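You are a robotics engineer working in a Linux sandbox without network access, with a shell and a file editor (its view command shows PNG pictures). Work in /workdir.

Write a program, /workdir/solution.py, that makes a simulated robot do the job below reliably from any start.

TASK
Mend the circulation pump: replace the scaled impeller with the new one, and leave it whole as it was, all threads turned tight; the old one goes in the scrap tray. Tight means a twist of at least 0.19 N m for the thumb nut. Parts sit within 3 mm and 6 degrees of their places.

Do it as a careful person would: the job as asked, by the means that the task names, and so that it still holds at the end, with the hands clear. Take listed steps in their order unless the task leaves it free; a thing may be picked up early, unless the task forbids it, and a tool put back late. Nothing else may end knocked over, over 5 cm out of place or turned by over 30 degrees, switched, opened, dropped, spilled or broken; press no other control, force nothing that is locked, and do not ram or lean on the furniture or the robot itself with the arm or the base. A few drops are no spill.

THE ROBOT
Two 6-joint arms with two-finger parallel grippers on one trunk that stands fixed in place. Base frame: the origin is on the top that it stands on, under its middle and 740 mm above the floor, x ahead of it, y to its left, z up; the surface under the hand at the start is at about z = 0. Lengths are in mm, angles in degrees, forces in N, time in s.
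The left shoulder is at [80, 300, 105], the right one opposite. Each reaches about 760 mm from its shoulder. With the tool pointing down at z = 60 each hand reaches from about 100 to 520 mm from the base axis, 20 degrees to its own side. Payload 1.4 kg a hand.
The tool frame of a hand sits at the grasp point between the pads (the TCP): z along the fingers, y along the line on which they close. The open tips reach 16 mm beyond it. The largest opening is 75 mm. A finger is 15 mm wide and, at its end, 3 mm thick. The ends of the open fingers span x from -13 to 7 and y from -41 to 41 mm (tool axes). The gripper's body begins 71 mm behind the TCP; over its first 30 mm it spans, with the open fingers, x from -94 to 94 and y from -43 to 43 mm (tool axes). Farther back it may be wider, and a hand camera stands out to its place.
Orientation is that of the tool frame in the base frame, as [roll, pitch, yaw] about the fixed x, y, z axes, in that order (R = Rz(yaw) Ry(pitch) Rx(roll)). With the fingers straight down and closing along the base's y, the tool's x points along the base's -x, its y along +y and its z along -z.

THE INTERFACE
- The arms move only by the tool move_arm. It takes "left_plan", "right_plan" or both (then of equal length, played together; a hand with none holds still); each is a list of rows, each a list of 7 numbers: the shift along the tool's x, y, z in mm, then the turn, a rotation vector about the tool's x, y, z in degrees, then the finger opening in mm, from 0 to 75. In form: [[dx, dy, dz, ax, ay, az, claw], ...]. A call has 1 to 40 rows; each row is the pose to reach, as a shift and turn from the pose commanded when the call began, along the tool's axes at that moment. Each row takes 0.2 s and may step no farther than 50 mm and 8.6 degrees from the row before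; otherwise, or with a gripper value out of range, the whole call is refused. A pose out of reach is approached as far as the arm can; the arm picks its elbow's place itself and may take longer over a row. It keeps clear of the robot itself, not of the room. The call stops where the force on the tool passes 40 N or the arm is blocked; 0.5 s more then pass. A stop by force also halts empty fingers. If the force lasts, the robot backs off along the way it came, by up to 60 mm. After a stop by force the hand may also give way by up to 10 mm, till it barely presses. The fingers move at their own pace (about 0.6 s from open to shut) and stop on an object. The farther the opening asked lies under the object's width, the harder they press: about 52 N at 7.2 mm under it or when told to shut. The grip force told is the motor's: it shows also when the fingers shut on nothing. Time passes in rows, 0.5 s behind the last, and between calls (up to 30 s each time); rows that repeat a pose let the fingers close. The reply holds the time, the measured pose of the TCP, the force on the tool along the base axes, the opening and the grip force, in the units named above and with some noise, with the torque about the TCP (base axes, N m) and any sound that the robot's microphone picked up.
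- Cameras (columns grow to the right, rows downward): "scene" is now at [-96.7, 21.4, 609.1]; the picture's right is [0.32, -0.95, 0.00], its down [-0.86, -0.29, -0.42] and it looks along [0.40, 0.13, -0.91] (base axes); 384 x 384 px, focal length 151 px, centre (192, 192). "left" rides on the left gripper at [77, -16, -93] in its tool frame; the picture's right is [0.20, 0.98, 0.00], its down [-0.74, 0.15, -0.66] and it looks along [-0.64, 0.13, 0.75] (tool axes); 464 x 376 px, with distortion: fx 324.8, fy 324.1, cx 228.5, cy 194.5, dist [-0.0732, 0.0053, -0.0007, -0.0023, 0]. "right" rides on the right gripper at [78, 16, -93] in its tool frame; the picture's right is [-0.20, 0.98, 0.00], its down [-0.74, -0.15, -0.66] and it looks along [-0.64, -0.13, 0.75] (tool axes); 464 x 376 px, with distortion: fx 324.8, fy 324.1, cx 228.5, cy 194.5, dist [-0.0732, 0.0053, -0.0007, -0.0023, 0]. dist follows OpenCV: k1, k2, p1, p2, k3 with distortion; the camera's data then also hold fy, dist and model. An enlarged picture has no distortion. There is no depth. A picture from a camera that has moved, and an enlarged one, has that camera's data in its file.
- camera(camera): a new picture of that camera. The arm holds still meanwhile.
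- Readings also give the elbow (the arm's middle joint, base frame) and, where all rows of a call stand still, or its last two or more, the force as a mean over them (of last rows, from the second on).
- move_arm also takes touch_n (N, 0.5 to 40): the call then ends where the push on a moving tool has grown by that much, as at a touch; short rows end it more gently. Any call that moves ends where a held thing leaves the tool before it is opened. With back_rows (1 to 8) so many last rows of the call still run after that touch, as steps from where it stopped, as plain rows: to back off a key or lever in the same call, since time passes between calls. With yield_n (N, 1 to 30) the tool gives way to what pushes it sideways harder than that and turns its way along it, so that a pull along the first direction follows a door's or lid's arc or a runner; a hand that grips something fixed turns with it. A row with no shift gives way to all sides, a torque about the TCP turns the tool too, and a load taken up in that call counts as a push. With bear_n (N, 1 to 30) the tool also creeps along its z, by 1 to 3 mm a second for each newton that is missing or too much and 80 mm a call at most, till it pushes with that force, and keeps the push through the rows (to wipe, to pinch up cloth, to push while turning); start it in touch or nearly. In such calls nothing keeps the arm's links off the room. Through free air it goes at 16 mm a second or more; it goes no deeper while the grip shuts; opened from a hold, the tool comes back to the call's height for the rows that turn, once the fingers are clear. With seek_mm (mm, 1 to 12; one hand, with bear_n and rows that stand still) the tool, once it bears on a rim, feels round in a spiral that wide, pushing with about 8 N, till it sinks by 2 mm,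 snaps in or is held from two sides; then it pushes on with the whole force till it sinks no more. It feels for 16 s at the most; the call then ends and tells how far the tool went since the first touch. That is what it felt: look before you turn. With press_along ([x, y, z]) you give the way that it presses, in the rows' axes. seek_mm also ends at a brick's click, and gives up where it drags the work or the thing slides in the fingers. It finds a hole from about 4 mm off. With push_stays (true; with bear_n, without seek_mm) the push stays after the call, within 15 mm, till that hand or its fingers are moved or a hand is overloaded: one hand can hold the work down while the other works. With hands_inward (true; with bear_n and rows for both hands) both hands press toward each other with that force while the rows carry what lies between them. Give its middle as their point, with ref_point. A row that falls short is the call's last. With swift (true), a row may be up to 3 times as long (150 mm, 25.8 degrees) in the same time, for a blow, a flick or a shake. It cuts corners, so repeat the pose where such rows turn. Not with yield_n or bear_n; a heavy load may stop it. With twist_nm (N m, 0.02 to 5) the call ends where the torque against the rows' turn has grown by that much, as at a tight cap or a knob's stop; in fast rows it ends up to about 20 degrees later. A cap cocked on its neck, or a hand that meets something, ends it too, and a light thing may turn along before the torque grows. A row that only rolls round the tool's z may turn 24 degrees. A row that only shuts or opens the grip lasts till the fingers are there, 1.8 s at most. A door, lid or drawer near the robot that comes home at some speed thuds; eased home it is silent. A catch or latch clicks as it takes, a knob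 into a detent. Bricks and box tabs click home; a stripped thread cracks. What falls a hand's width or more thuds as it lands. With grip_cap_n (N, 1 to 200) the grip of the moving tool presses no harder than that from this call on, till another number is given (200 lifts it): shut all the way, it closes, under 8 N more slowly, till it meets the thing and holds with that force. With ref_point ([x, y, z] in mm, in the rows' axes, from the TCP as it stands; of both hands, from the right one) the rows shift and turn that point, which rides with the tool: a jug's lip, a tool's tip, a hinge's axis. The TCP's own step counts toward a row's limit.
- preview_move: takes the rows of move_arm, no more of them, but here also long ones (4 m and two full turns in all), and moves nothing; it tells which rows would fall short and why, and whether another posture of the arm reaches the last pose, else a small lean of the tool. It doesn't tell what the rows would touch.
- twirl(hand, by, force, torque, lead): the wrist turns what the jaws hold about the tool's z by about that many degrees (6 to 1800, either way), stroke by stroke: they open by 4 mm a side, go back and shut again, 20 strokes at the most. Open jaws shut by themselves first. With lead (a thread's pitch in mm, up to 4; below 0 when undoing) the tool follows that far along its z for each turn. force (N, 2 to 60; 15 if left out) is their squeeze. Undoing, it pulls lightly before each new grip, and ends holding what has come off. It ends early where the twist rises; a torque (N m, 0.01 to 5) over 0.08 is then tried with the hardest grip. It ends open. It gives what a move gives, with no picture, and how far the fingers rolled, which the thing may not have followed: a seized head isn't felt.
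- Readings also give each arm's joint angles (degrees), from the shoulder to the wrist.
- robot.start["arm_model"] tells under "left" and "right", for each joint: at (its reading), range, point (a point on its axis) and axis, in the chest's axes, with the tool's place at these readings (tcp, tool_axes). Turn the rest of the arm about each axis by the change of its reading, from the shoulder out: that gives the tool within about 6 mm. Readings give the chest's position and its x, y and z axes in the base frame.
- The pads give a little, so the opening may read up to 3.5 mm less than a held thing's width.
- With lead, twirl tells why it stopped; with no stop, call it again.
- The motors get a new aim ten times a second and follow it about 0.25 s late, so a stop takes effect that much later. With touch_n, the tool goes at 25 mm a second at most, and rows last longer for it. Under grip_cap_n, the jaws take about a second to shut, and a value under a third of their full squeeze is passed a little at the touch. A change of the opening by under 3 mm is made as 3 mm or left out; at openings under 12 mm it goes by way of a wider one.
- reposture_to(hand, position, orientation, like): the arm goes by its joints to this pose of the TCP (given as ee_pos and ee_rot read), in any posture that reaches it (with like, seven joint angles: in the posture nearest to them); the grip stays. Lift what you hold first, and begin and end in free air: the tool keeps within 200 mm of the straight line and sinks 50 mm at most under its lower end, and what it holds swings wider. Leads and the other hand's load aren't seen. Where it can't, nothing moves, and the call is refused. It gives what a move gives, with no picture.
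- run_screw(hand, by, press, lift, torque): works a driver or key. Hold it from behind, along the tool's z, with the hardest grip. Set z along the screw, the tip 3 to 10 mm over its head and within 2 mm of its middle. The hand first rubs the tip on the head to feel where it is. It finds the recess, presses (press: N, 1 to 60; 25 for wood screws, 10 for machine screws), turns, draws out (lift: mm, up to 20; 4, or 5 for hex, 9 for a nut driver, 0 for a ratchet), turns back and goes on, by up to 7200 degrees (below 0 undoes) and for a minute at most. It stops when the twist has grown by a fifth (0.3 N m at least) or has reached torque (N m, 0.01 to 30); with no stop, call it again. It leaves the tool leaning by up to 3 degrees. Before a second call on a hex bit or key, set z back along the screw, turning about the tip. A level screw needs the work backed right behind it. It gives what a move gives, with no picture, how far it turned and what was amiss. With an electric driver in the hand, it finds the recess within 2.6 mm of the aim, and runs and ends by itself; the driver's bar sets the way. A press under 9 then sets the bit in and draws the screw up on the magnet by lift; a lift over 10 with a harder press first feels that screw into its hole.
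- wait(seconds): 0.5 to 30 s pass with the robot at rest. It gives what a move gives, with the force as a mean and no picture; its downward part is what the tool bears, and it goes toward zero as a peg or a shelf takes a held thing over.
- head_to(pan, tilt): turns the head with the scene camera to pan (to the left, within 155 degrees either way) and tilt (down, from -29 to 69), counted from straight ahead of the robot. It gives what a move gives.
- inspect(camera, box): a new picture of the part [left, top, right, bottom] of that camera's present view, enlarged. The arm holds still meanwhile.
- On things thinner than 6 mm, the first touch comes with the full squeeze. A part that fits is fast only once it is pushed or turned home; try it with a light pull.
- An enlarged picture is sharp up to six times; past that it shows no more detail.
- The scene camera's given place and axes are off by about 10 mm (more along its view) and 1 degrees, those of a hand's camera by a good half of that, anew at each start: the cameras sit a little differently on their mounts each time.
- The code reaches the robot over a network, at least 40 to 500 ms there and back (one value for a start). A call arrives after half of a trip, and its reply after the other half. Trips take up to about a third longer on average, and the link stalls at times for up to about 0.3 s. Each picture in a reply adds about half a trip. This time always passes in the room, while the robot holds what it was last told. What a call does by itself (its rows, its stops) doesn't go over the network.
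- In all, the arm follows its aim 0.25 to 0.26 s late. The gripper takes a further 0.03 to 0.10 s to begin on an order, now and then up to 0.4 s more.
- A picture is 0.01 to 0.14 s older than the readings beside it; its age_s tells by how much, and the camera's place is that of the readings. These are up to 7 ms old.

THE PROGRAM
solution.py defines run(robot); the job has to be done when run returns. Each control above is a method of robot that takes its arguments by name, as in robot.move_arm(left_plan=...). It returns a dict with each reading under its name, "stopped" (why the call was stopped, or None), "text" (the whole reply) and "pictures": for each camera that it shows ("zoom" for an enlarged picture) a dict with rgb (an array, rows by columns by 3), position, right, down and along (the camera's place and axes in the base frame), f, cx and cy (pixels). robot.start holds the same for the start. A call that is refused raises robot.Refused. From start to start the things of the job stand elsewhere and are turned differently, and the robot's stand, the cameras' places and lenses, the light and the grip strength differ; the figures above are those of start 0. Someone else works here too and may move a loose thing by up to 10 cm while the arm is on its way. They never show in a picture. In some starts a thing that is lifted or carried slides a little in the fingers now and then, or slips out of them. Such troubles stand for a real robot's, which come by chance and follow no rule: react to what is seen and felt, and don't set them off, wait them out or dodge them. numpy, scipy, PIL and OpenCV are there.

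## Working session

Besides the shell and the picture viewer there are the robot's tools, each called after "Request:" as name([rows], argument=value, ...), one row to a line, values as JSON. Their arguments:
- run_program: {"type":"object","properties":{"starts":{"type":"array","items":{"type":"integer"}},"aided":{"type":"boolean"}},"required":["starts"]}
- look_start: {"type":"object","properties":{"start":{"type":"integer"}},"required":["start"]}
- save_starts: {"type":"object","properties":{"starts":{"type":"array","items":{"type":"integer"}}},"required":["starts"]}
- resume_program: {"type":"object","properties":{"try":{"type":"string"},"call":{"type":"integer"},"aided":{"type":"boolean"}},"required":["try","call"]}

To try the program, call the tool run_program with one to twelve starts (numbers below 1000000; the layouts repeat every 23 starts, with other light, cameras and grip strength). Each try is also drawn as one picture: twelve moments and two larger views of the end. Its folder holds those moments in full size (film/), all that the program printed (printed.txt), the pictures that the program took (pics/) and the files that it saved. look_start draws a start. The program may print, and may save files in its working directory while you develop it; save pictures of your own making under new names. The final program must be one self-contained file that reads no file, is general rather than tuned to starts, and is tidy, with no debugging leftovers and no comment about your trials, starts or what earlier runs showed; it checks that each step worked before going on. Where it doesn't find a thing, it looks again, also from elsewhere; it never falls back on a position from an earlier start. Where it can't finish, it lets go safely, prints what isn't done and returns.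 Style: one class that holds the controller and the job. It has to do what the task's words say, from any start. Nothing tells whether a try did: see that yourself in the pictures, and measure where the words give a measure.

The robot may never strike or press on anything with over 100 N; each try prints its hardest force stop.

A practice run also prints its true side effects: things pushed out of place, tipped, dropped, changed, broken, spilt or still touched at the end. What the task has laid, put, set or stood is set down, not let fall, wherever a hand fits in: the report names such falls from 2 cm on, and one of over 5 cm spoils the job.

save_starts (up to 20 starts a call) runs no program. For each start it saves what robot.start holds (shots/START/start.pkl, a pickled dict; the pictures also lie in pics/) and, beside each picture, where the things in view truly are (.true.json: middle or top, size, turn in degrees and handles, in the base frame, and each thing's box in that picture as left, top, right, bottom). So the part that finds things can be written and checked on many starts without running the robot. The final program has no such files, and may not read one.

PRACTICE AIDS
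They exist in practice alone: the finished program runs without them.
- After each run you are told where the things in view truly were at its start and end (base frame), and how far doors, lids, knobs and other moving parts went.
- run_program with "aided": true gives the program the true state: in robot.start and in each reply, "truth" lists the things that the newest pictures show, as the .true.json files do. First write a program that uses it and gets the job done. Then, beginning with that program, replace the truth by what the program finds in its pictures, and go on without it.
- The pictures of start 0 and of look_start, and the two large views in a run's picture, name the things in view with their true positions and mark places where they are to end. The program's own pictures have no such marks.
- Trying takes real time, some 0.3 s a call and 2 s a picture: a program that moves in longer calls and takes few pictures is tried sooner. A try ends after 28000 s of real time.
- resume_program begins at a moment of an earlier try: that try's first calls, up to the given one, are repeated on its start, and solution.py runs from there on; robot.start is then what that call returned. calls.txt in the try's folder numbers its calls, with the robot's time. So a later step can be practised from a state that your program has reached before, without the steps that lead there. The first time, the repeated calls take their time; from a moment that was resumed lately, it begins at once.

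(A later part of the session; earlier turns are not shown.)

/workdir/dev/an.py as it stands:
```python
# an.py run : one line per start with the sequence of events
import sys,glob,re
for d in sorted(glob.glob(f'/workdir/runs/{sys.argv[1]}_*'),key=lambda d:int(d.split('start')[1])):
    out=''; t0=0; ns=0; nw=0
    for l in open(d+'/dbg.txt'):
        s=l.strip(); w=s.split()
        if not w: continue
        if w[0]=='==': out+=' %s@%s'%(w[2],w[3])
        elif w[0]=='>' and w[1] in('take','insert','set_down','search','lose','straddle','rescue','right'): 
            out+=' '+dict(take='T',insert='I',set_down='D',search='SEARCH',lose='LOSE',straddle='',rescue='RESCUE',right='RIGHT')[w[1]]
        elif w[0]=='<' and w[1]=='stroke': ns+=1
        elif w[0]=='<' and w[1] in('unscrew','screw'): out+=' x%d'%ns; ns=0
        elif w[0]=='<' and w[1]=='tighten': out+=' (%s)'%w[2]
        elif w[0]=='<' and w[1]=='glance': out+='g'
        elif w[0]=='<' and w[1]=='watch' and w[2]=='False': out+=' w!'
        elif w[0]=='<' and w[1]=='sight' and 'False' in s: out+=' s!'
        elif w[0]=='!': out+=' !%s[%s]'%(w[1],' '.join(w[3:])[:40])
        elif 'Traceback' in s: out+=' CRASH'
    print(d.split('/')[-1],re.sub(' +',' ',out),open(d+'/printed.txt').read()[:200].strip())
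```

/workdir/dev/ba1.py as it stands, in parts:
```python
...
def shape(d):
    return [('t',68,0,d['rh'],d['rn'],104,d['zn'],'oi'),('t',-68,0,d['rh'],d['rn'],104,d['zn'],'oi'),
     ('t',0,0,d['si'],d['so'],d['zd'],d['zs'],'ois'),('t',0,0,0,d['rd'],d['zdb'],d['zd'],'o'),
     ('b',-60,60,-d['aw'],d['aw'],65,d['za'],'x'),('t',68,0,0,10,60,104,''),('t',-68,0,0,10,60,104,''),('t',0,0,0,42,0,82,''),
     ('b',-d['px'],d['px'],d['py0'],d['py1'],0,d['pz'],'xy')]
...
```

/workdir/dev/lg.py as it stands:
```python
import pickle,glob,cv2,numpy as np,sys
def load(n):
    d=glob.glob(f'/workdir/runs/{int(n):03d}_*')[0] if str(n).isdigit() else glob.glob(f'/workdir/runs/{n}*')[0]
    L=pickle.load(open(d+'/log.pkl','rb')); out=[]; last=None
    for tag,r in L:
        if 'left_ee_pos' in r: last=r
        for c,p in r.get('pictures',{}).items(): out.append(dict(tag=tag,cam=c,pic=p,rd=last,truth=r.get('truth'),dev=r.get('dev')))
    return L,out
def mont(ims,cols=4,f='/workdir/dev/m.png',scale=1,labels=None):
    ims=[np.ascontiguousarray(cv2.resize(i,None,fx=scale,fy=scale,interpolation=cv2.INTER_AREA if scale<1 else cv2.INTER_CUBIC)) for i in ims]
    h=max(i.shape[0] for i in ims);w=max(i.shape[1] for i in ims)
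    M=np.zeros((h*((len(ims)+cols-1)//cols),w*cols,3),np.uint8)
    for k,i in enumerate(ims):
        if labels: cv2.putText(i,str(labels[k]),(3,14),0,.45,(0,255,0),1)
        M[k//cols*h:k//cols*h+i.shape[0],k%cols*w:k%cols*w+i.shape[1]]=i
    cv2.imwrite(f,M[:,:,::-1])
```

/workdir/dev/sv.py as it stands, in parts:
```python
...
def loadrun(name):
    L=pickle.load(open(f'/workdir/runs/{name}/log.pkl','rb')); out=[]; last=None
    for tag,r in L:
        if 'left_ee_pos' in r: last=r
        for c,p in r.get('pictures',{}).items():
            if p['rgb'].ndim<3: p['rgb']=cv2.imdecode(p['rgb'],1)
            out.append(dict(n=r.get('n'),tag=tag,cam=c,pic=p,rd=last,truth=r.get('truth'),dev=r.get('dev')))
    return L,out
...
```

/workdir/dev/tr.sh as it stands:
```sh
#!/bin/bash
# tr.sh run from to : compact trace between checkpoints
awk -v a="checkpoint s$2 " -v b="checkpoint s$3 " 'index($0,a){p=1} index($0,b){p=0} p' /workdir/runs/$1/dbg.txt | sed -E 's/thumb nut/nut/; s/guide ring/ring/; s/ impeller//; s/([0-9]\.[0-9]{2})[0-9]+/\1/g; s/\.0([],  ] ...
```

Request:
run_program(starts=[13,64,65,66,60,55,52,57,68,59,62,53], aided=true)

```text
start 13: the program ran to its end; ended at 973 s after 718 calls; force stops 0; side effects: none; picture: runs/022_start13/film.png
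truly, at the start (base frame, mm): pump motor middle [410.0, 163.0, 57.0], turned -120.0 degrees; new impeller middle [477.0, 357.0, 18.0], turned -135.0 degrees; pump cover middle [405.0, 165.0, 105.0], turned -120.0 degrees; thumb nut middle [439.0, 224.0, 109.0], turned -120.0 degrees; thumb nut middle [371.0, 107.0, 109.0], turned -120.0 degrees; scrap top [197.0, -42.0, 4.0], turned -140.0 degrees; parts tray middle [583.0, 336.0, 6.0], turned -135.0 degrees; scrap tray middle [197.0, -42.0, 13.0], turned -140.0 degrees; leaflet middle [555.0, -60.0, 133.0], turned -135.0 degrees
truly, at the end (base frame, mm): pump motor middle [409.0, 163.0, 57.0], turned -120.0 degrees; pump cover middle [405.0, 166.0, 105.0], turned -121.0 degrees; thumb nut middle [439.0, 225.0, 109.0], turned 146.0 degrees; thumb nut middle [371.0, 107.0, 109.0], turned 114.0 degrees; scaled impeller middle [201.0, -42.0, 18.0], turned -167.0 degrees; scrap top [197.0, -42.0, 4.0], turned -140.0 degrees; scrap tray middle [197.0, -42.0, 13.0], turned -140.0 degrees; leaflet middle [555.0, -60.0, 133.0], turned -135.0 degrees

start 64: the program ran to its end; ended at 1005 s after 715 calls; force stops 0; side effects: none; picture: runs/022_start64/film.png
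truly, at the start (base frame, mm): pump motor middle [348.0, 151.0, 57.0], turned -170.0 degrees; new impeller middle [449.0, 350.0, 18.0], turned -136.0 degrees; pump cover middle [347.0, 155.0, 105.0], turned -170.0 degrees; thumb nut middle [414.0, 168.0, 109.0], turned -170.0 degrees; thumb nut middle [280.0, 143.0, 109.0], turned -170.0 degrees; scrap top [216.0, -24.0, 4.0], turned -121.0 degrees; parts tray middle [555.0, 326.0, 6.0], turned -136.0 degrees; scrap tray middle [216.0, -24.0, 13.0], turned -121.0 degrees; leaflet middle [555.0, -60.0, 133.0], turned -135.0 degrees
truly, at the end (base frame, mm): pump motor middle [347.0, 151.0, 57.0], turned -170.0 degrees; pump cover middle [347.0, 156.0, 105.0], turned -170.0 degrees; thumb nut middle [280.0, 144.0, 109.0], turned 77.0 degrees; scaled impeller middle [218.0, -25.0, 18.0], turned 152.0 degrees; scrap top [216.0, -24.0, 4.0], turned -121.0 degrees; scrap tray middle [216.0, -24.0, 13.0], turned -121.0 degrees; leaflet middle [555.0, -60.0, 133.0], turned -135.0 degrees; parts tray middle [555.0, 326.0, 6.0], turned -136.0 degrees

start 65: the program ran to its end; ended at 1087 s after 862 calls; force stops 0; side effects: none; picture: runs/022_start65/film.png
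truly, at the start (base frame, mm): pump motor middle [349.0, 249.0, 57.0], turned -136.0 degrees; new impeller middle [479.0, 458.0, 18.0], turned -136.0 degrees; guide ring middle [345.0, 253.0, 88.0], turned -136.0 degrees; pump cover middle [345.0, 253.0, 105.0], turned -136.0 degrees; thumb nut middle [394.0, 300.0, 109.0], turned -136.0 degrees; thumb nut middle [297.0, 205.0, 109.0], turned -136.0 degrees; scaled impeller middle [345.0, 253.0, 82.0], turned -136.0 degrees; scrap top [202.0, 36.0, 4.0], turned -142.0 degrees; parts tray middle [584.0, 435.0, 6.0], turned -136.0 degrees; leaflet middle [555.0, 11.0, 133.0], turned -135.0 degrees; scrap tray middle [202.0, 36.0, 13.0], turned -142.0 degrees
truly, at the end (base frame, mm): pump motor middle [348.0, 249.0, 57.0], turned -134.0 degrees; pump cover middle [345.0, 252.0, 105.0], turned -135.0 degrees; thumb nut middle [297.0, 204.0, 109.0], turned -79.0 degrees; scaled impeller middle [203.0, 33.0, 18.0], turned 175.0 degrees; scrap top [202.0, 36.0, 4.0], turned -142.0 degrees; scrap tray middle [202.0, 36.0, 13.0], turned -142.0 degrees; leaflet middle [555.0, 11.0, 133.0], turned -135.0 degrees; parts tray middle [584.0, 435.0, 6.0], turned -136.0 degrees

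start 66: the program ran to its end; ended at 1282 s after 904 calls; force stops 0; side effects: none; picture: runs/022_start66/film.png
truly, at the start (base frame, mm): pump motor middle [411.0, 114.0, 57.0], turned -179.0 degrees; new impeller middle [456.0, 347.0, 18.0], turned -137.0 degrees; pump cover middle [410.0, 119.0, 105.0], turned -179.0 degrees; thumb nut middle [478.0, 120.0, 109.0], turned -179.0 degrees; thumb nut middle [342.0, 118.0, 109.0], turned -179.0 degrees; scrap top [232.0, -25.0, 4.0], turned -126.0 degrees; parts tray middle [561.0, 322.0, 6.0], turned -137.0 degrees; scrap tray middle [232.0, -25.0, 13.0], turned -126.0 degrees; leaflet middle [559.0, -59.0, 133.0], turned -134.0 degrees
truly, at the end (base frame, mm): pump motor middle [411.0, 113.0, 57.0], turned -179.0 degrees; pump cover middle [411.0, 119.0, 105.0], turned -179.0 degrees; thumb nut middle [479.0, 120.0, 109.0], turned -17.0 degrees; thumb nut middle [343.0, 117.0, 109.0], turned 65.0 degrees; scaled impeller middle [232.0, -21.0, 18.0], turned 145.0 degrees; scrap top [232.0, -25.0, 4.0], turned -126.0 degrees; scrap tray middle [232.0, -25.0, 13.0], turned -126.0 degrees; leaflet middle [559.0, -59.0, 133.0], turned -134.0 degrees

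start 60: the program ran to its end; ended at 1173 s after 740 calls; force stops 0; side effects: none; picture: runs/022_start60/film.png
truly, at the start (base frame, mm): pump motor middle [370.0, 331.0, 57.0], turned -177.0 degrees; guide ring middle [370.0, 336.0, 88.0], turned -177.0 degrees; pump cover middle [370.0, 336.0, 105.0], turned -177.0 degrees; thumb nut middle [438.0, 339.0, 109.0], turned -177.0 degrees; thumb nut middle [302.0, 332.0, 109.0], turned -177.0 degrees; scrap top [316.0, 38.0, 4.0], turned -132.0 degrees; scrap tray middle [316.0, 38.0, 13.0], turned -132.0 degrees; parts tray middle [709.0, 417.0, 6.0], turned -144.0 degrees; leaflet middle [575.0, -21.0, 133.0], turned -139.0 degrees
truly, at the end (base frame, mm): pump motor middle [370.0, 330.0, 57.0], turned -177.0 degrees; pump cover middle [370.0, 335.0, 105.0], turned -177.0 degrees; thumb nut middle [302.0, 331.0, 109.0], turned -146.0 degrees; scaled impeller middle [316.0, 37.0, 18.0], turned 131.0 degrees; scrap top [316.0, 38.0, 4.0], turned -132.0 degrees; scrap tray middle [316.0, 38.0, 13.0], turned -132.0 degrees; leaflet middle [575.0, -21.0, 133.0], turned -139.0 degrees

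start 55: the program ran to its end; ended at 848 s after 628 calls; force stops 0; side effects: none; picture: runs/022_start55/film.png
truly, at the start (base frame, mm): pump motor middle [280.0, 113.0, 57.0], turned -101.0 degrees; new impeller middle [280.0, 316.0, 18.0], turned -91.0 degrees; pump cover middle [276.0, 114.0, 105.0], turned -101.0 degrees; thumb nut middle [288.0, 181.0, 109.0], turned -101.0 degrees; thumb nut middle [263.0, 47.0, 109.0], turned -101.0 degrees; scrap top [399.0, -205.0, 4.0], turned -95.0 degrees; parts tray middle [371.0, 374.0, 6.0], turned -91.0 degrees; scrap tray middle [399.0, -205.0, 13.0], turned -95.0 degrees; leaflet middle [635.0, 50.0, 133.0], turned -90.0 degrees
truly, at the end (base frame, mm): pump motor middle [280.0, 113.0, 57.0], turned -102.0 degrees; pump cover middle [276.0, 114.0, 105.0], turned -102.0 degrees; thumb nut middle [289.0, 181.0, 109.0], turned 117.0 degrees; thumb nut middle [257.0, 35.0, 14.0], turned 168.0 degrees; scaled impeller middle [378.0, -178.0, 18.0], turned -117.0 degrees; scrap top [399.0, -205.0, 4.0], turned -95.0 degrees; scrap tray middle [399.0, -205.0, 13.0], turned -95.0 degrees; parts tray middle [371.0, 374.0, 6.0], turned -91.0 degrees; leaflet middle [635.0, 50.0, 133.0], turned -90.0 degrees
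Stopped: the thumb nut is out of the hand's reach. Not done: tightening a thumb nut, checking the scrap tray.

start 52: the program ran to its end; ended at 966 s after 769 calls; force stops 0; side effects: none; picture: runs/022_start52/film.png
truly, at the start (base frame, mm): pump motor middle [426.0, 143.0, 57.0], turned -121.0 degrees; new impeller middle [479.0, 375.0, 18.0], turned -125.0 degrees; pump cover middle [422.0, 145.0, 105.0], turned -121.0 degrees; thumb nut middle [457.0, 203.0, 109.0], turned -121.0 degrees; thumb nut middle [387.0, 87.0, 109.0], turned -121.0 degrees; scrap top [237.0, 2.0, 4.0], turned -174.0 degrees; parts tray middle [587.0, 372.0, 6.0], turned -125.0 degrees; scrap tray middle [237.0, 2.0, 13.0], turned -174.0 degrees; leaflet middle [555.0, -60.0, 133.0], turned -135.0 degrees
truly, at the end (base frame, mm): pump motor middle [425.0, 143.0, 57.0], turned -121.0 degrees; pump cover middle [420.0, 146.0, 105.0], turned -121.0 degrees; thumb nut middle [455.0, 204.0, 109.0], turned 106.0 degrees; thumb nut middle [386.0, 87.0, 109.0], turned 75.0 degrees; scaled impeller middle [234.0, 5.0, 18.0], turned -158.0 degrees; scrap top [237.0, 2.0, 4.0], turned -174.0 degrees; scrap tray middle [237.0, 2.0, 13.0], turned -174.0 degrees; leaflet middle [555.0, -60.0, 133.0], turned -135.0 degrees

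start 57: the program ran to its end; ended at 1127 s after 803 calls; force stops 0; side effects: none; picture: runs/022_start57/film.png
truly, at the start (base frame, mm): pump motor middle [413.0, 129.0, 57.0], turned -95.0 degrees; new impeller middle [489.0, 400.0, 18.0], turned -133.0 degrees; pump cover middle [408.0, 129.0, 105.0], turned -95.0 degrees; thumb nut middle [415.0, 197.0, 109.0], turned -95.0 degrees; thumb nut middle [402.0, 61.0, 109.0], turned -95.0 degrees; scrap top [208.0, -37.0, 4.0], turned -155.0 degrees; parts tray middle [595.0, 383.0, 6.0], turned -133.0 degrees; scrap tray middle [208.0, -37.0, 13.0], turned -155.0 degrees; leaflet middle [555.0, -60.0, 133.0], turned -135.0 degrees
truly, at the end (base frame, mm): pump motor middle [413.0, 129.0, 57.0], turned -96.0 degrees; pump cover middle [408.0, 129.0, 105.0], turned -95.0 degrees; thumb nut middle [415.0, 197.0, 109.0], turned -69.0 degrees; thumb nut middle [401.0, 62.0, 109.0], turned 159.0 degrees; scaled impeller middle [209.0, -38.0, 18.0], turned -135.0 degrees; scrap top [208.0, -37.0, 4.0], turned -155.0 degrees; scrap tray middle [208.0, -37.0, 13.0], turned -155.0 degrees; leaflet middle [555.0, -60.0, 133.0], turned -135.0 degrees

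start 68: the program ran to its end; ended at 1056 s after 813 calls; force stops 0; side effects: none; picture: runs/022_start68/film.png
truly, at the start (base frame, mm): pump motor middle [370.0, 240.0, 57.0], turned 172.0 degrees; guide ring middle [370.0, 245.0, 88.0], turned 172.0 degrees; pump cover middle [370.0, 245.0, 105.0], turned 172.0 degrees; thumb nut middle [438.0, 235.0, 109.0], turned 172.0 degrees; thumb nut middle [303.0, 255.0, 109.0], turned 172.0 degrees; scaled impeller middle [370.0, 245.0, 82.0], turned 172.0 degrees; scrap top [296.0, 13.0, 4.0], turned -115.0 degrees; scrap tray middle [296.0, 13.0, 13.0], turned -115.0 degrees; parts tray middle [646.0, 431.0, 6.0], turned -136.0 degrees; leaflet middle [626.0, 11.0, 133.0], turned -135.0 degrees
truly, at the end (base frame, mm): pump motor middle [370.0, 240.0, 57.0], turned 172.0 degrees; pump cover middle [371.0, 246.0, 105.0], turned 172.0 degrees; scaled impeller middle [294.0, 12.0, 18.0], turned 130.0 degrees; scrap top [296.0, 13.0, 4.0], turned -115.0 degrees; scrap tray middle [296.0, 13.0, 13.0], turned -115.0 degrees; leaflet middle [626.0, 11.0, 133.0], turned -135.0 degrees

start 59: the program ran to its end; ended at 928 s after 727 calls; force stops 0; side effects: none; picture: runs/022_start59/film.png
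truly, at the start (base frame, mm): pump motor middle [410.0, 163.0, 57.0], turned -120.0 degrees; new impeller middle [477.0, 357.0, 18.0], turned -135.0 degrees; pump cover middle [405.0, 165.0, 105.0], turned -120.0 degrees; thumb nut middle [439.0, 224.0, 109.0], turned -120.0 degrees; scrap top [197.0, -42.0, 4.0], turned -140.0 degrees; parts tray middle [583.0, 336.0, 6.0], turned -135.0 degrees; scrap tray middle [197.0, -42.0, 13.0], turned -140.0 degrees; leaflet middle [555.0, -60.0, 133.0], turned -135.0 degrees
truly, at the end (base frame, mm): pump motor middle [408.0, 163.0, 57.0], turned -121.0 degrees; pump cover middle [404.0, 166.0, 105.0], turned -121.0 degrees; thumb nut middle [369.0, 107.0, 109.0], turned 114.0 degrees; scaled impeller middle [203.0, -44.0, 18.0], turned -168.0 degrees; scrap top [197.0, -42.0, 4.0], turned -140.0 degrees; scrap tray middle [197.0, -42.0, 13.0], turned -140.0 degrees; leaflet middle [555.0, -60.0, 133.0], turned -135.0 degrees

start 62: the program ran to its end; ended at 95 s after 67 calls; force stops 0; side effects: none; picture: runs/022_start62/film.png
truly, at the start (base frame, mm): pump motor middle [220.0, 407.0, 57.0], turned -79.0 degrees; new impeller middle [113.0, 622.0, 18.0], turned -89.0 degrees; pump cover middle [216.0, 406.0, 105.0], turned -79.0 degrees; thumb nut middle [228.0, 339.0, 109.0], turned -79.0 degrees; scrap top [218.0, 144.0, 4.0], turned -101.0 degrees; parts tray middle [201.0, 684.0, 6.0], turned -89.0 degrees; leaflet middle [485.0, 350.0, 133.0], turned -90.0 degrees
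truly, at the end (base frame, mm): pump motor middle [220.0, 407.0, 57.0], turned -79.0 degrees; new impeller middle [113.0, 622.0, 18.0], turned -89.0 degrees; pump cover middle [216.0, 406.0, 105.0], turned -79.0 degrees; thumb nut middle [228.0, 339.0, 109.0], turned -79.0 degrees; scrap top [218.0, 144.0, 4.0], turned -101.0 degrees; parts tray middle [201.0, 684.0, 6.0], turned -89.0 degrees; leaflet middle [485.0, 350.0, 133.0], turned -90.0 degrees; scrap tray middle [218.0, 144.0, 13.0], turned -101.0 degrees; tea towel middle [84.0, -550.0, 12.0], its own corners [[-59.0, -411.0, 1.0], [-40.0, -654.0, 1.0], [212.0, -677.0, 1.0], [209.0, -445.0, 1.0]], 48% lying open
Stopped: the pump is nowhere to be seen. Not done: finding the things, taking off a thumb nut, taking off a thumb nut, taking off the cover, taking off the guide ring, scrapping the old impeller, fitting the new impeller, fitting the guide ring, fitting the cover, tightening a thumb nut, tightening a thumb nut, checking the scrap tray.

start 53: the program ran to its end; ended at 991 s after 727 calls; force stops 0; side effects: none; picture: runs/022_start53/film.png
truly, at the start (base frame, mm): pump motor middle [287.0, 265.0, 57.0], turned -73.0 degrees; new impeller middle [123.0, 503.0, 18.0], turned -84.0 degrees; pump cover middle [282.0, 264.0, 105.0], turned -74.0 degrees; thumb nut middle [302.0, 199.0, 109.0], turned -73.0 degrees; scrap top [220.0, 69.0, 4.0], turned -90.0 degrees; leaflet middle [485.0, 300.0, 133.0], turned -90.0 degrees; scrap tray middle [220.0, 69.0, 13.0], turned -90.0 degrees; parts tray middle [206.0, 573.0, 6.0], turned -84.0 degrees
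truly, at the end (base frame, mm): pump motor middle [287.0, 265.0, 57.0], turned -74.0 degrees; pump cover middle [281.0, 264.0, 105.0], turned -74.0 degrees; thumb nut middle [263.0, 329.0, 109.0], turned 161.0 degrees; thumb nut middle [301.0, 198.0, 109.0], turned -20.0 degrees; scaled impeller middle [217.0, 70.0, 18.0], turned -117.0 degrees; scrap top [220.0, 69.0, 4.0], turned -90.0 degrees; parts tray middle [206.0, 573.0, 6.0], turned -84.0 degrees; leaflet middle [485.0, 300.0, 133.0], turned -90.0 degrees; scrap tray middle [220.0, 69.0, 13.0], turned -90.0 degrees
```

```bash
cd /workdir/dev; python an.py 022 | sed -E 's/!([0-9]+)\[stopped in row [0-9]+ \(left hand\): the torq[^]]*\]/tw/g; s/@[0-9]+//g' | cut -c1-420; ./tr.sh 022_start62 0 1 | cut -c1-200 | head -60
```

```text
022_start13  s0gg s1 x11 T D s2 x11 T D s3 T D s4 T D s5 Tg Dg s6 T I s7 T I s8 T I s9 T I tw (True) x10 s10 T I tw (True) x10 s11g 
022_start52  s0gg s1 x16 T D s2 x11 T D s3 T D s4 T D s5 Tg Dg s6 T I s7 T I s8 T I s9 T I tw (True) x14 s10 T I (True) x10 s11g 
022_start53  s0gg s1 x11 T D s2 x11 T D s3 T D s4 T D s5 Tg Dg s6 T I s7 T I s8 T I s9 T I tw (True) x10 s10 T I tw (True) x10 s11g 
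022_start55  s0gg s1 x11 T D s2 x11 T D !211[stopped in row 6 (left hand): the held t] LOSE SEARCHgg w! s3 T D s4 T D s5 Tg Dg s6 T I s7 T I s8 T I D T I s9 T I tw (True) x10 s10 T Stopped: the thumb nut is out of the hand's reach. Not done: tightening a thumb nut, checking the scrap tray.
022_start57  s0gg s1 x11 T D s2 x16 T D s3 T D s4 T D !281[stopped in row 13 (left hand): the held ] LOSE SEARCHgg w! s5 Tg Dg s6 T s! SEARCHgg T I s7 T I s8 T I s9 T I tw (True) x10 s10 T I tw (True) x15 s11g 
022_start59  s0gg s1 x11 T D s2 x11 T D !200[stopped in row 14 (left hand): the held ] LOSE SEARCHgg w! s3 T D s4 T D s5 Tg Dg s6 T I s7 T I s8 T I s9 T T I tw (True) x10 s10 T I tw (True) x10 s11g 
022_start60  s0gg s1 x11 T D s2 x11 T D s3 T D s4 T D s5 Tg Dg s6 T I D T I s7 T I s8 T I s9 T I tw (True) x10 s10 T I tw (True) x10 s11g 
022_start62  s0 !30[None ["left hand out of reach, approache] !31[None ["left hand out of reach, approache] !32[None ["left hand out of reach, approache]g Stopped: the pump is nowhere to be seen. Not done: finding the things, taking off a thumb nut, taking off a thumb nut, taking off the cover, taking off the guide ring, scrapping the old impeller, fitt
022_start64  s0gg s1 x11 T D s2 x11 T D s3 T D s4 T D s5 Tg Dg s6 T I s7 T T I s8 T I s9 T I tw (True) x10 s10 T I tw (True) x10 s11g 
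022_start65  s0gg s1 x11 T D s2 x11 T D s3 T D s4 T D s5 Tg Dg s6 T I I s7 T T I s8 T I s9 T I tw (True) x10 s10 T I tw (True) x10 s11g 
022_start66  s0gg s1 x21 T D s2 x11 T D s3 T D s4 T D s5 Tg Dg s6 T T I s7 T I s8 T I s9 T I tw (True) x20 s10 T I tw (True) x10 s11g 
022_start68  s0ggggg s1 x11 T D s2 x11 T D s3 T D s4 T D s5 Tg Dg s6 T I D T I s7 T I s8 T I s9 T !572[stopped in row 4 (left hand): the held t] LOSE SEARCHgg w! T I tw (True) x10 s10 T I tw (True) x10 s11g 
== checkpoint s0 0 0.0
> survey call 0 t 0.0
 > find_pump call 0 t 0.0
 scan [(0.26,[-58,-28],64),(0.21,[276,542],172)]
 scan [(0.25,[-58,-28],64),(0.23,[220,410],100)]
 ! 30 40.1 None ["left hand out of reach,approached as far as the arm can row 13 (row 13: the arm would meet the robot's body; short by 22 mm and 4 degrees)"]
 ! 31 41.5 None ["left hand out of reach,approached as far as the arm can row 2 (row 2: the arm would meet the robot's body; short by 24 mm and 4 degrees)"]
 ! 32 42.9 None ["left hand out of reach,approached as far as the arm can row 2 (row 2: the arm would meet the robot's body; short by 24 mm and 4 degrees)"]
 < glance 30 r304 az-93 z160.4 s-0 t12 w75 F[0.4,2.5,-2.4] 
 scan [(0.17,[-14,-12],44),(0.14,[-56,-56],48),(0.13,[-96,-96],56)]
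 fit 33 pump27 0.24 [16.7 8.1 -8.6 -0.4 -0.1 3.1]
 fit 33 pump27 0.19 [ -0.6 -23.2 10.3 0.4 -1.1 -0.1]
 fit 33 pump27 0.27 [-20.3 9.9 -4.2 0.2 -0.2 -4. ]
 scan [(0.21,[418,592],56),(0.21,[486,636],84)]
 scan [(0.23,[180,344],68),(0.22,[250,586],172)]
```

```bash
cd /workdir/dev; ./tr.sh 022_start68 0 1 | cut -c1-200 | grep -v offsets| head -40; python - <<'E'
from sv import *
L,o=loadrun('022_start62')
ims=[p['pic']['rgb'] for p in o if p['cam']=='overview']
print([i.shape for i in ims],[ (p['n']) for p in o if p['cam']=='overview'])
ims=[cv2.resize(i,(768,int(i.shape[0]*768/i.shape[1]))) for i in ims]
H=max(i.shape[0] for i in ims); ims=[np.pad(i,((0,H-i.shape[0]),(0,0),(0,0))) for i in ims]
cv2.imwrite('m.png',np.vstack([np.hstack(ims[:2]),np.hstack(ims[2:4])])[...,::-1])
print(L[0][1]['head pan, tilt'],L[0][1]['left_ee_pos'],L[0][1]['left_joint angles'])
E
```

```text
== checkpoint s0 0 0.0
> survey call 0 t 0.0
 > find_pump call 0 t 0.0
 scan [(0.36,[388,262],172),(0.24,[312,264],4)]
 < glance 30 r300 az-6 z159 s0 t12 w74.9 F[0.6,0.2,0.6] 
 scan [(0.27,[396,252],164),(0.12,[328,272],156),(0.11,[456,258],-168)]
 fit 11 pump27 0.33 [10.1 4.7 -7.8 0.4 -0.6 3.2]
 fit 11 pump27 0.31 [ -7.3 3.3 -12.9 1.4 0.6 3.5]
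 fit 11 pump27 0.26 [ 3.2 -1.4 3.4 0.3 0.7 -2. ]
 scan [(0.3,[490,320],28),(0.27,[388,258],168)]
 < glance 30 r400 az3 z158.5 s-0 t15 w74.9 F[-2.6,-0.8,-2.4] 
 scan [(0.05,[424,368],32),(0.05,[540,250],48),(0.02,[474,390],48)]
 fit 21 pump27 0.24 [ 0. 5.6 -20.7 -0.4 -0.9 -3.1]
 fit 21 pump27 0.33 [ -3.8 -32.9 11.7 -0.9 0.5 -2. ]
 fit 21 pump27 0.15 [ 2.5 9.8 11.6 0.9 -0. 0.2]
 < glance 30 r302 az-7 z157.9 s0 t12 w74.9 F[1.4,0.1,1.6] 
 scan [(0.27,[398,252],164),(0.12,[328,272],156),(0.11,[458,240],176)]
 fit 23 pump27 0.31 [19.4 7.7 -9. -1.2 -0.6 3.7]
 fit 23 pump27 0.27 [-6.3 6.6 22.4 1.6 0.4 2.4]
 fit 23 pump27 0.26 [-3.6 4.6 -9.9 0.4 -0.1 -4.2]
 scan [(0.38,[382,262],172),(0.27,[36,266],76)]
 < glance 30 r293 az-7 z158.5 s0 t12 w74.9 F[-3.1,1.7,-2.1] 
 scan [(0.27,[374,250],172),(0.15,[426,244],172),(0.12,[324,244],180)]
 fit 37 pump27 0.82 [ 0.4 -0.6 -0.8 -4.4 1. -2.2]
 < find_pump r293 az-7 z158.5 s0 t12 w74.9 F[-3.1,1.7,-2.1] 
 > calibrate call 37 t 50.5
 fit 39 pump27 0.77 [ 0.7 -0.1 0. 0. -0.2 0. ]
 fit 41 pump27 0.82 [ 0.4 -1.1 -0.3 -0.1 0. 0.1]
 fit 43 pump27 0.82 [ 0.4 -1.4 -0.1 -0.3 0.1 0.2]
 fit 45 pump27 0.83 [ 0.1 2. -0. 0.4 -0.2 -0.2]
 fit 47 pump27 0.78 [-0.2 0.3 0.5 0.1 -0. -0.1]
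 fit 49 pump27 0.78 [ 0.1 0.4 0.8 0.1 -0.2 -0.2]
 fit 51 pump27 0.86 [ 0. -1.1 0.2 0.1 0.1 0.3]
 < calibrate r334 az-10 z154.8 s0 t3 w74.9 F[-1.5,-0.4,-0.6] 
 fit 51 pump27 0.83 [-5.2 -9.6 16.4 -0.5 0.7 1. ]
 scan [(0.79,[284,18],64),(0.27,[330,-10],56),(0.26,[232,38],54),(0.21,[260,-26],62)]
 scan [(0.8,[648,426],42),(0.33,[572,510],42),(0.29,[718,354],44),(0.23,[778,524],134)]
 scan [(0.6,[620,8],-136),(0.52,[538,-70],-136),(0.41,[186,696],-104),(0.38,[698,84],-136)]
 scan [(0.67,[546,454],42),(0.44,[458,286],42),(0.37,[488,302],42),(0.21,[466,268],42)]
 < glance r459 az18 z159.5 s-0 t18 w74.9 F[0,-0.8,1.2] 
[(1152, 1536, 3), (1152, 1536, 3), (1536, 1536, 3), (768, 1536, 3)] [14, 29, 52, 63]
[43.1, 56.4] [188.4, 622.9, 124.7] [-61.8, 20.4, 0.0, 80.5, 78.6, 90.4, -61.7]
```

View /workdir/dev/m.png

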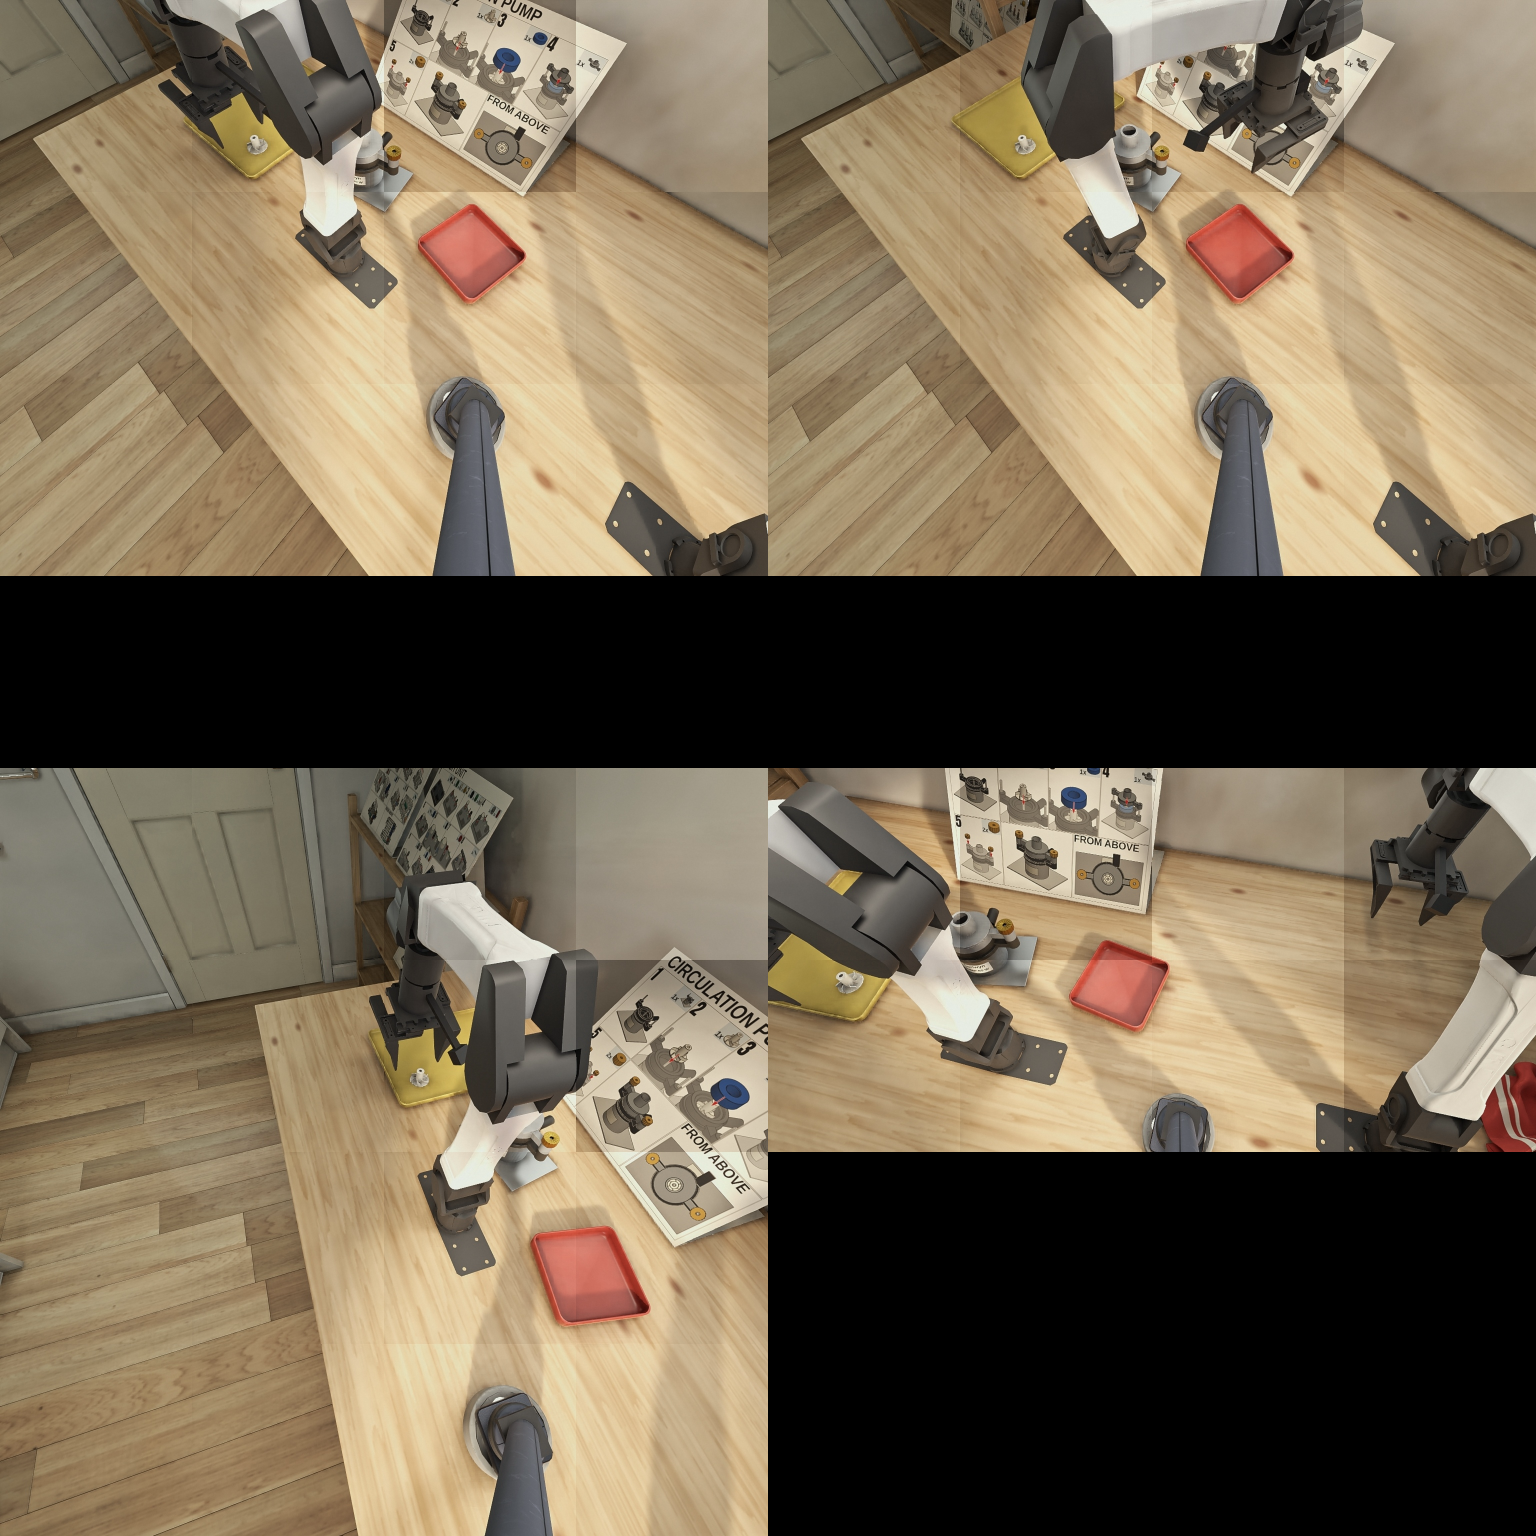

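```bash
cd /workdir/dev; for s in 55 57 59 68; do echo "== $s"; grep -v ' fit ' ../runs/022_start$s/dbg.txt | grep -B3 -A11 "held thing left" | sed -E 's/ +/ /g' | grep -v -E "scan|> " | cut -c1-190; done; ./tr.sh 022_start55 10 11 | cut -c1-200|head; python - <<'E'
from sv import *
L,o=loadrun('022_start55')
ims=[p['pic']['rgb'] for p in o if p['cam']=='left' and 211<=p['n']<=222]
print([p['n'] for p in o if p['cam']=='left' and 211<=p['n']<=222])
cv2.imwrite('m.png',np.hstack(ims[:3])[...,::-1])
E
```

```text
== 55
 < watch True r325 az-52 z149.5 s-0 t6 w24.6 F[-1.2, 1.5, -1.7] | true [262.0, 47.0, 144.0] tilt 0 yaw 173.0 err [-0.3 -0.8 1.3]
< take r325 az-52 z149.5 s-0 t6 w24.6 F[-1.2, 1.5, -1.7] | true [262.0, 47.0, 144.0] tilt 0 yaw 173.0 err [-0.3 -0.8 1.3]
 ! 211 356.6 stopped in row 6 (left hand): the held thing left the tool; the commanded pose is now the measured one ['heard thud']
 < let_go bench r411 az-66 z153.6 s-0 t12 w39.7 F[2.1, -6.6, 1.1] | true [161.0, -45.0, 8.0] tilt 0 yaw 90.0 err [ 68.1 -30.1 112.8]
 < glance 70 r342 az-66 z159.2 s-0 t6 w74.7 F[2.4, -3.1, 2.7] 
 < glance r286 az-53 z159.7 s-1 t3 w74.7 F[2.1, -2.2, 1.8] 
 < search r286 az-53 z159.7 s-1 t3 w74.7 F[2.1, -2.2, 1.8] | true [257.0, 35.0, 14.0] tilt 0 yaw 168.0 err [ 2.7 -2.7 -2.7]
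 < lose r286 az-53 z159.7 s-1 t3 w74.7 F[2.1, -2.2, 1.8] | true [257.0, 35.0, 14.0] tilt 0 yaw 168.0 err [ 2.7 -2.7 -2.7]
 < watch False r286 az-53 z159.7 s-1 t3 w74.7 F[2.1, -2.2, 1.8] | true [257.0, 35.0, 14.0] tilt 0 yaw 168.0 err [ 2.7 -2.7 -2.7]
< set_down r286 az-53 z159.7 s-1 t3 w74.7 F[2.1, -2.2, 1.8] | true [257.0, 35.0, 14.0] tilt 0 yaw 168.0 err [ 2.7 -2.7 -2.7]
== 57
 < watch True r387 az-26 z135.7 s-0 t6 w57.1 F[-1.0, 0.2, -1.2] | true [406.0, 129.0, 133.0] tilt 0 yaw -96.0 err [ 3.7 -0.1 -1.4]
< take r387 az-26 z135.7 s-0 t6 w57.1 F[-1.0, 0.2, -1.2] | true [406.0, 129.0, 133.0] tilt 0 yaw -96.0 err [ 3.7 -0.1 -1.4]
 ! 281 448.1 stopped in row 13 (left hand): the held thing left the tool; the commanded pose is now the measured one []
 < let_go bench r224 az-66 z70.6 s0 t6 w75.1 F[-1.4, 2.7, -2.0] | true [145.0, 108.0, 9.0] tilt 0 yaw -148.0 err [ 6.6 -14.9 30.4]
 < glance 70 r189 az-66 z143.1 s-0 t0 w75.1 F[0.4, -0.5, 0.1] 
 < glance r188 az-66 z142.1 s-0 t0 w75.1 F[-0.3, 0.2, 0.6] 
 < search r188 az-66 z142.1 s-0 t0 w75.1 F[-0.3, 0.2, 0.6] | true [145.0, 108.0, 9.0] tilt 0 yaw -148.0 err [ 3.2 -1.8 0.2]
 < lose r188 az-66 z142.1 s-0 t0 w75.1 F[-0.3, 0.2, 0.6] | true [145.0, 108.0, 9.0] tilt 0 yaw -148.0 err [ 3.2 -1.8 0.2]
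 < watch False r188 az-66 z142.1 s-0 t0 w75.1 F[-0.3, 0.2, 0.6] | true [145.0, 108.0, 9.0] tilt 0 yaw -148.0 err [ 3.2 -1.8 0.2]
< set_down r188 az-66 z142.1 s-0 t0 w75.1 F[-0.3, 0.2, 0.6] | true [145.0, 108.0, 9.0] tilt 0 yaw -148.0 err [ 3.2 -1.8 0.2]
== 59
 < watch True r365 az-32 z148.2 s-0 t7 w24.5 F[-2.5, 0.4, -1.7] | true [370.0, 108.0, 147.0] tilt 1 yaw 130.0 err [ 0.7 -1.5 0.9]
< take r365 az-32 z148.2 s-0 t7 w24.5 F[-2.5, 0.4, -1.7] | true [370.0, 108.0, 147.0] tilt 1 yaw 130.0 err [ 0.7 -1.5 0.9]
 ! 200 320.0 stopped in row 14 (left hand): the held thing left the tool; the commanded pose is now the measured one []
 < let_go bench r224 az2 z68.2 s-0 t6 w39.7 F[-0.7, 0.2, -1.7] | true [291.0, 307.0, 8.0] tilt 0 yaw 167.0 err [-5.8 2.4 31.1]
 < glance 70 r192 az2 z159.3 s0 t0 w74.7 F[0.8, 1.2, 0.0] 
 < glance r191 az2 z159.4 s0 t0 w74.7 F[2.0, -0.1, 0.6] 
 < search r191 az2 z159.4 s0 t0 w74.7 F[2.0, -0.1, 0.6] | true [291.0, 307.0, 8.0] tilt 0 yaw 167.0 err [ 1.2 1.1 -0.4]
 < lose r191 az2 z159.4 s0 t0 w74.7 F[2.0, -0.1, 0.6] | true [291.0, 307.0, 8.0] tilt 0 yaw 167.0 err [ 1.2 1.1 -0.4]
 < watch False r191 az2 z159.4 s0 t0 w74.7 F[2.0, -0.1, 0.6] | true [291.0, 307.0, 8.0] tilt 0 yaw 167.0 err [ 1.2 1.1 -0.4]
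< set_down r191 az2 z159.4 s0 t0 w74.7 F[2.0, -0.1, 0.6] | true [291.0, 307.0, 8.0] tilt 0 yaw 167.0 err [ 1.2 1.1 -0.4]
== 68
 < sight thumb nut/bench True r212 az26 z41.0 s-0 t0 w39.9 F[0.5, 0.3, 1.0] | true [248.0, 388.0, 8.0] tilt 0 yaw 114.0 err [ 1.1 4.1 -0.1]
 < sight thumb nut/bench True r210 az26 z8.6 s-0 t0 w39.9 F[0.0, -0.4, -0.7] | true [248.0, 388.0, 8.0] tilt 0 yaw 114.0 err [0.6 3.2 0.6]
 ! 572 719.7 stopped in row 4 (left hand): the held thing left the tool; the commanded pose is now the measured one []
 < let_go bench r207 az26 z63.8 s-0 t1 w39.9 F[0.5, -0.5, -1.8] | true [247.0, 389.0, 8.0] tilt 0 yaw 115.0 err [ 0.2 2.2 28.2]
 < glance 70 r191 az6 z159.0 s104 t3 w74.9 F[-0.2, 0.5, 0.7] 
 < glance r188 az26 z158.4 s-0 t0 w74.9 F[-1.4, -1.7, -0.9] 
 < search r188 az26 z158.4 s-0 t0 w74.9 F[-1.4, -1.7, -0.9] | true [247.0, 389.0, 8.0] tilt 0 yaw 115.0 err [ 0.9 4.9 -0.4]
 < lose r188 az26 z158.4 s-0 t0 w74.9 F[-1.4, -1.7, -0.9] | true [247.0, 389.0, 8.0] tilt 0 yaw 115.0 err [ 0.9 4.9 -0.4]
 < watch False r188 az26 z158.4 s-0 t0 w74.9 F[-1.4, -1.7, -0.9] | true [247.0, 389.0, 8.0] tilt 0 yaw 115.0 err [ 0.9 4.9 -0.4]
< take r188 az26 z158.4 s-0 t0 w74.9 F[-1.4, -1.7, -0.9] | true [247.0, 389.0, 8.0] tilt 0 yaw 115.0 err [ 0.9 4.9 -0.4]
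== checkpoint s10 625 840.8
> take nut/bench pump call 625 t 840.8
[212, 217, 219, 222]
```

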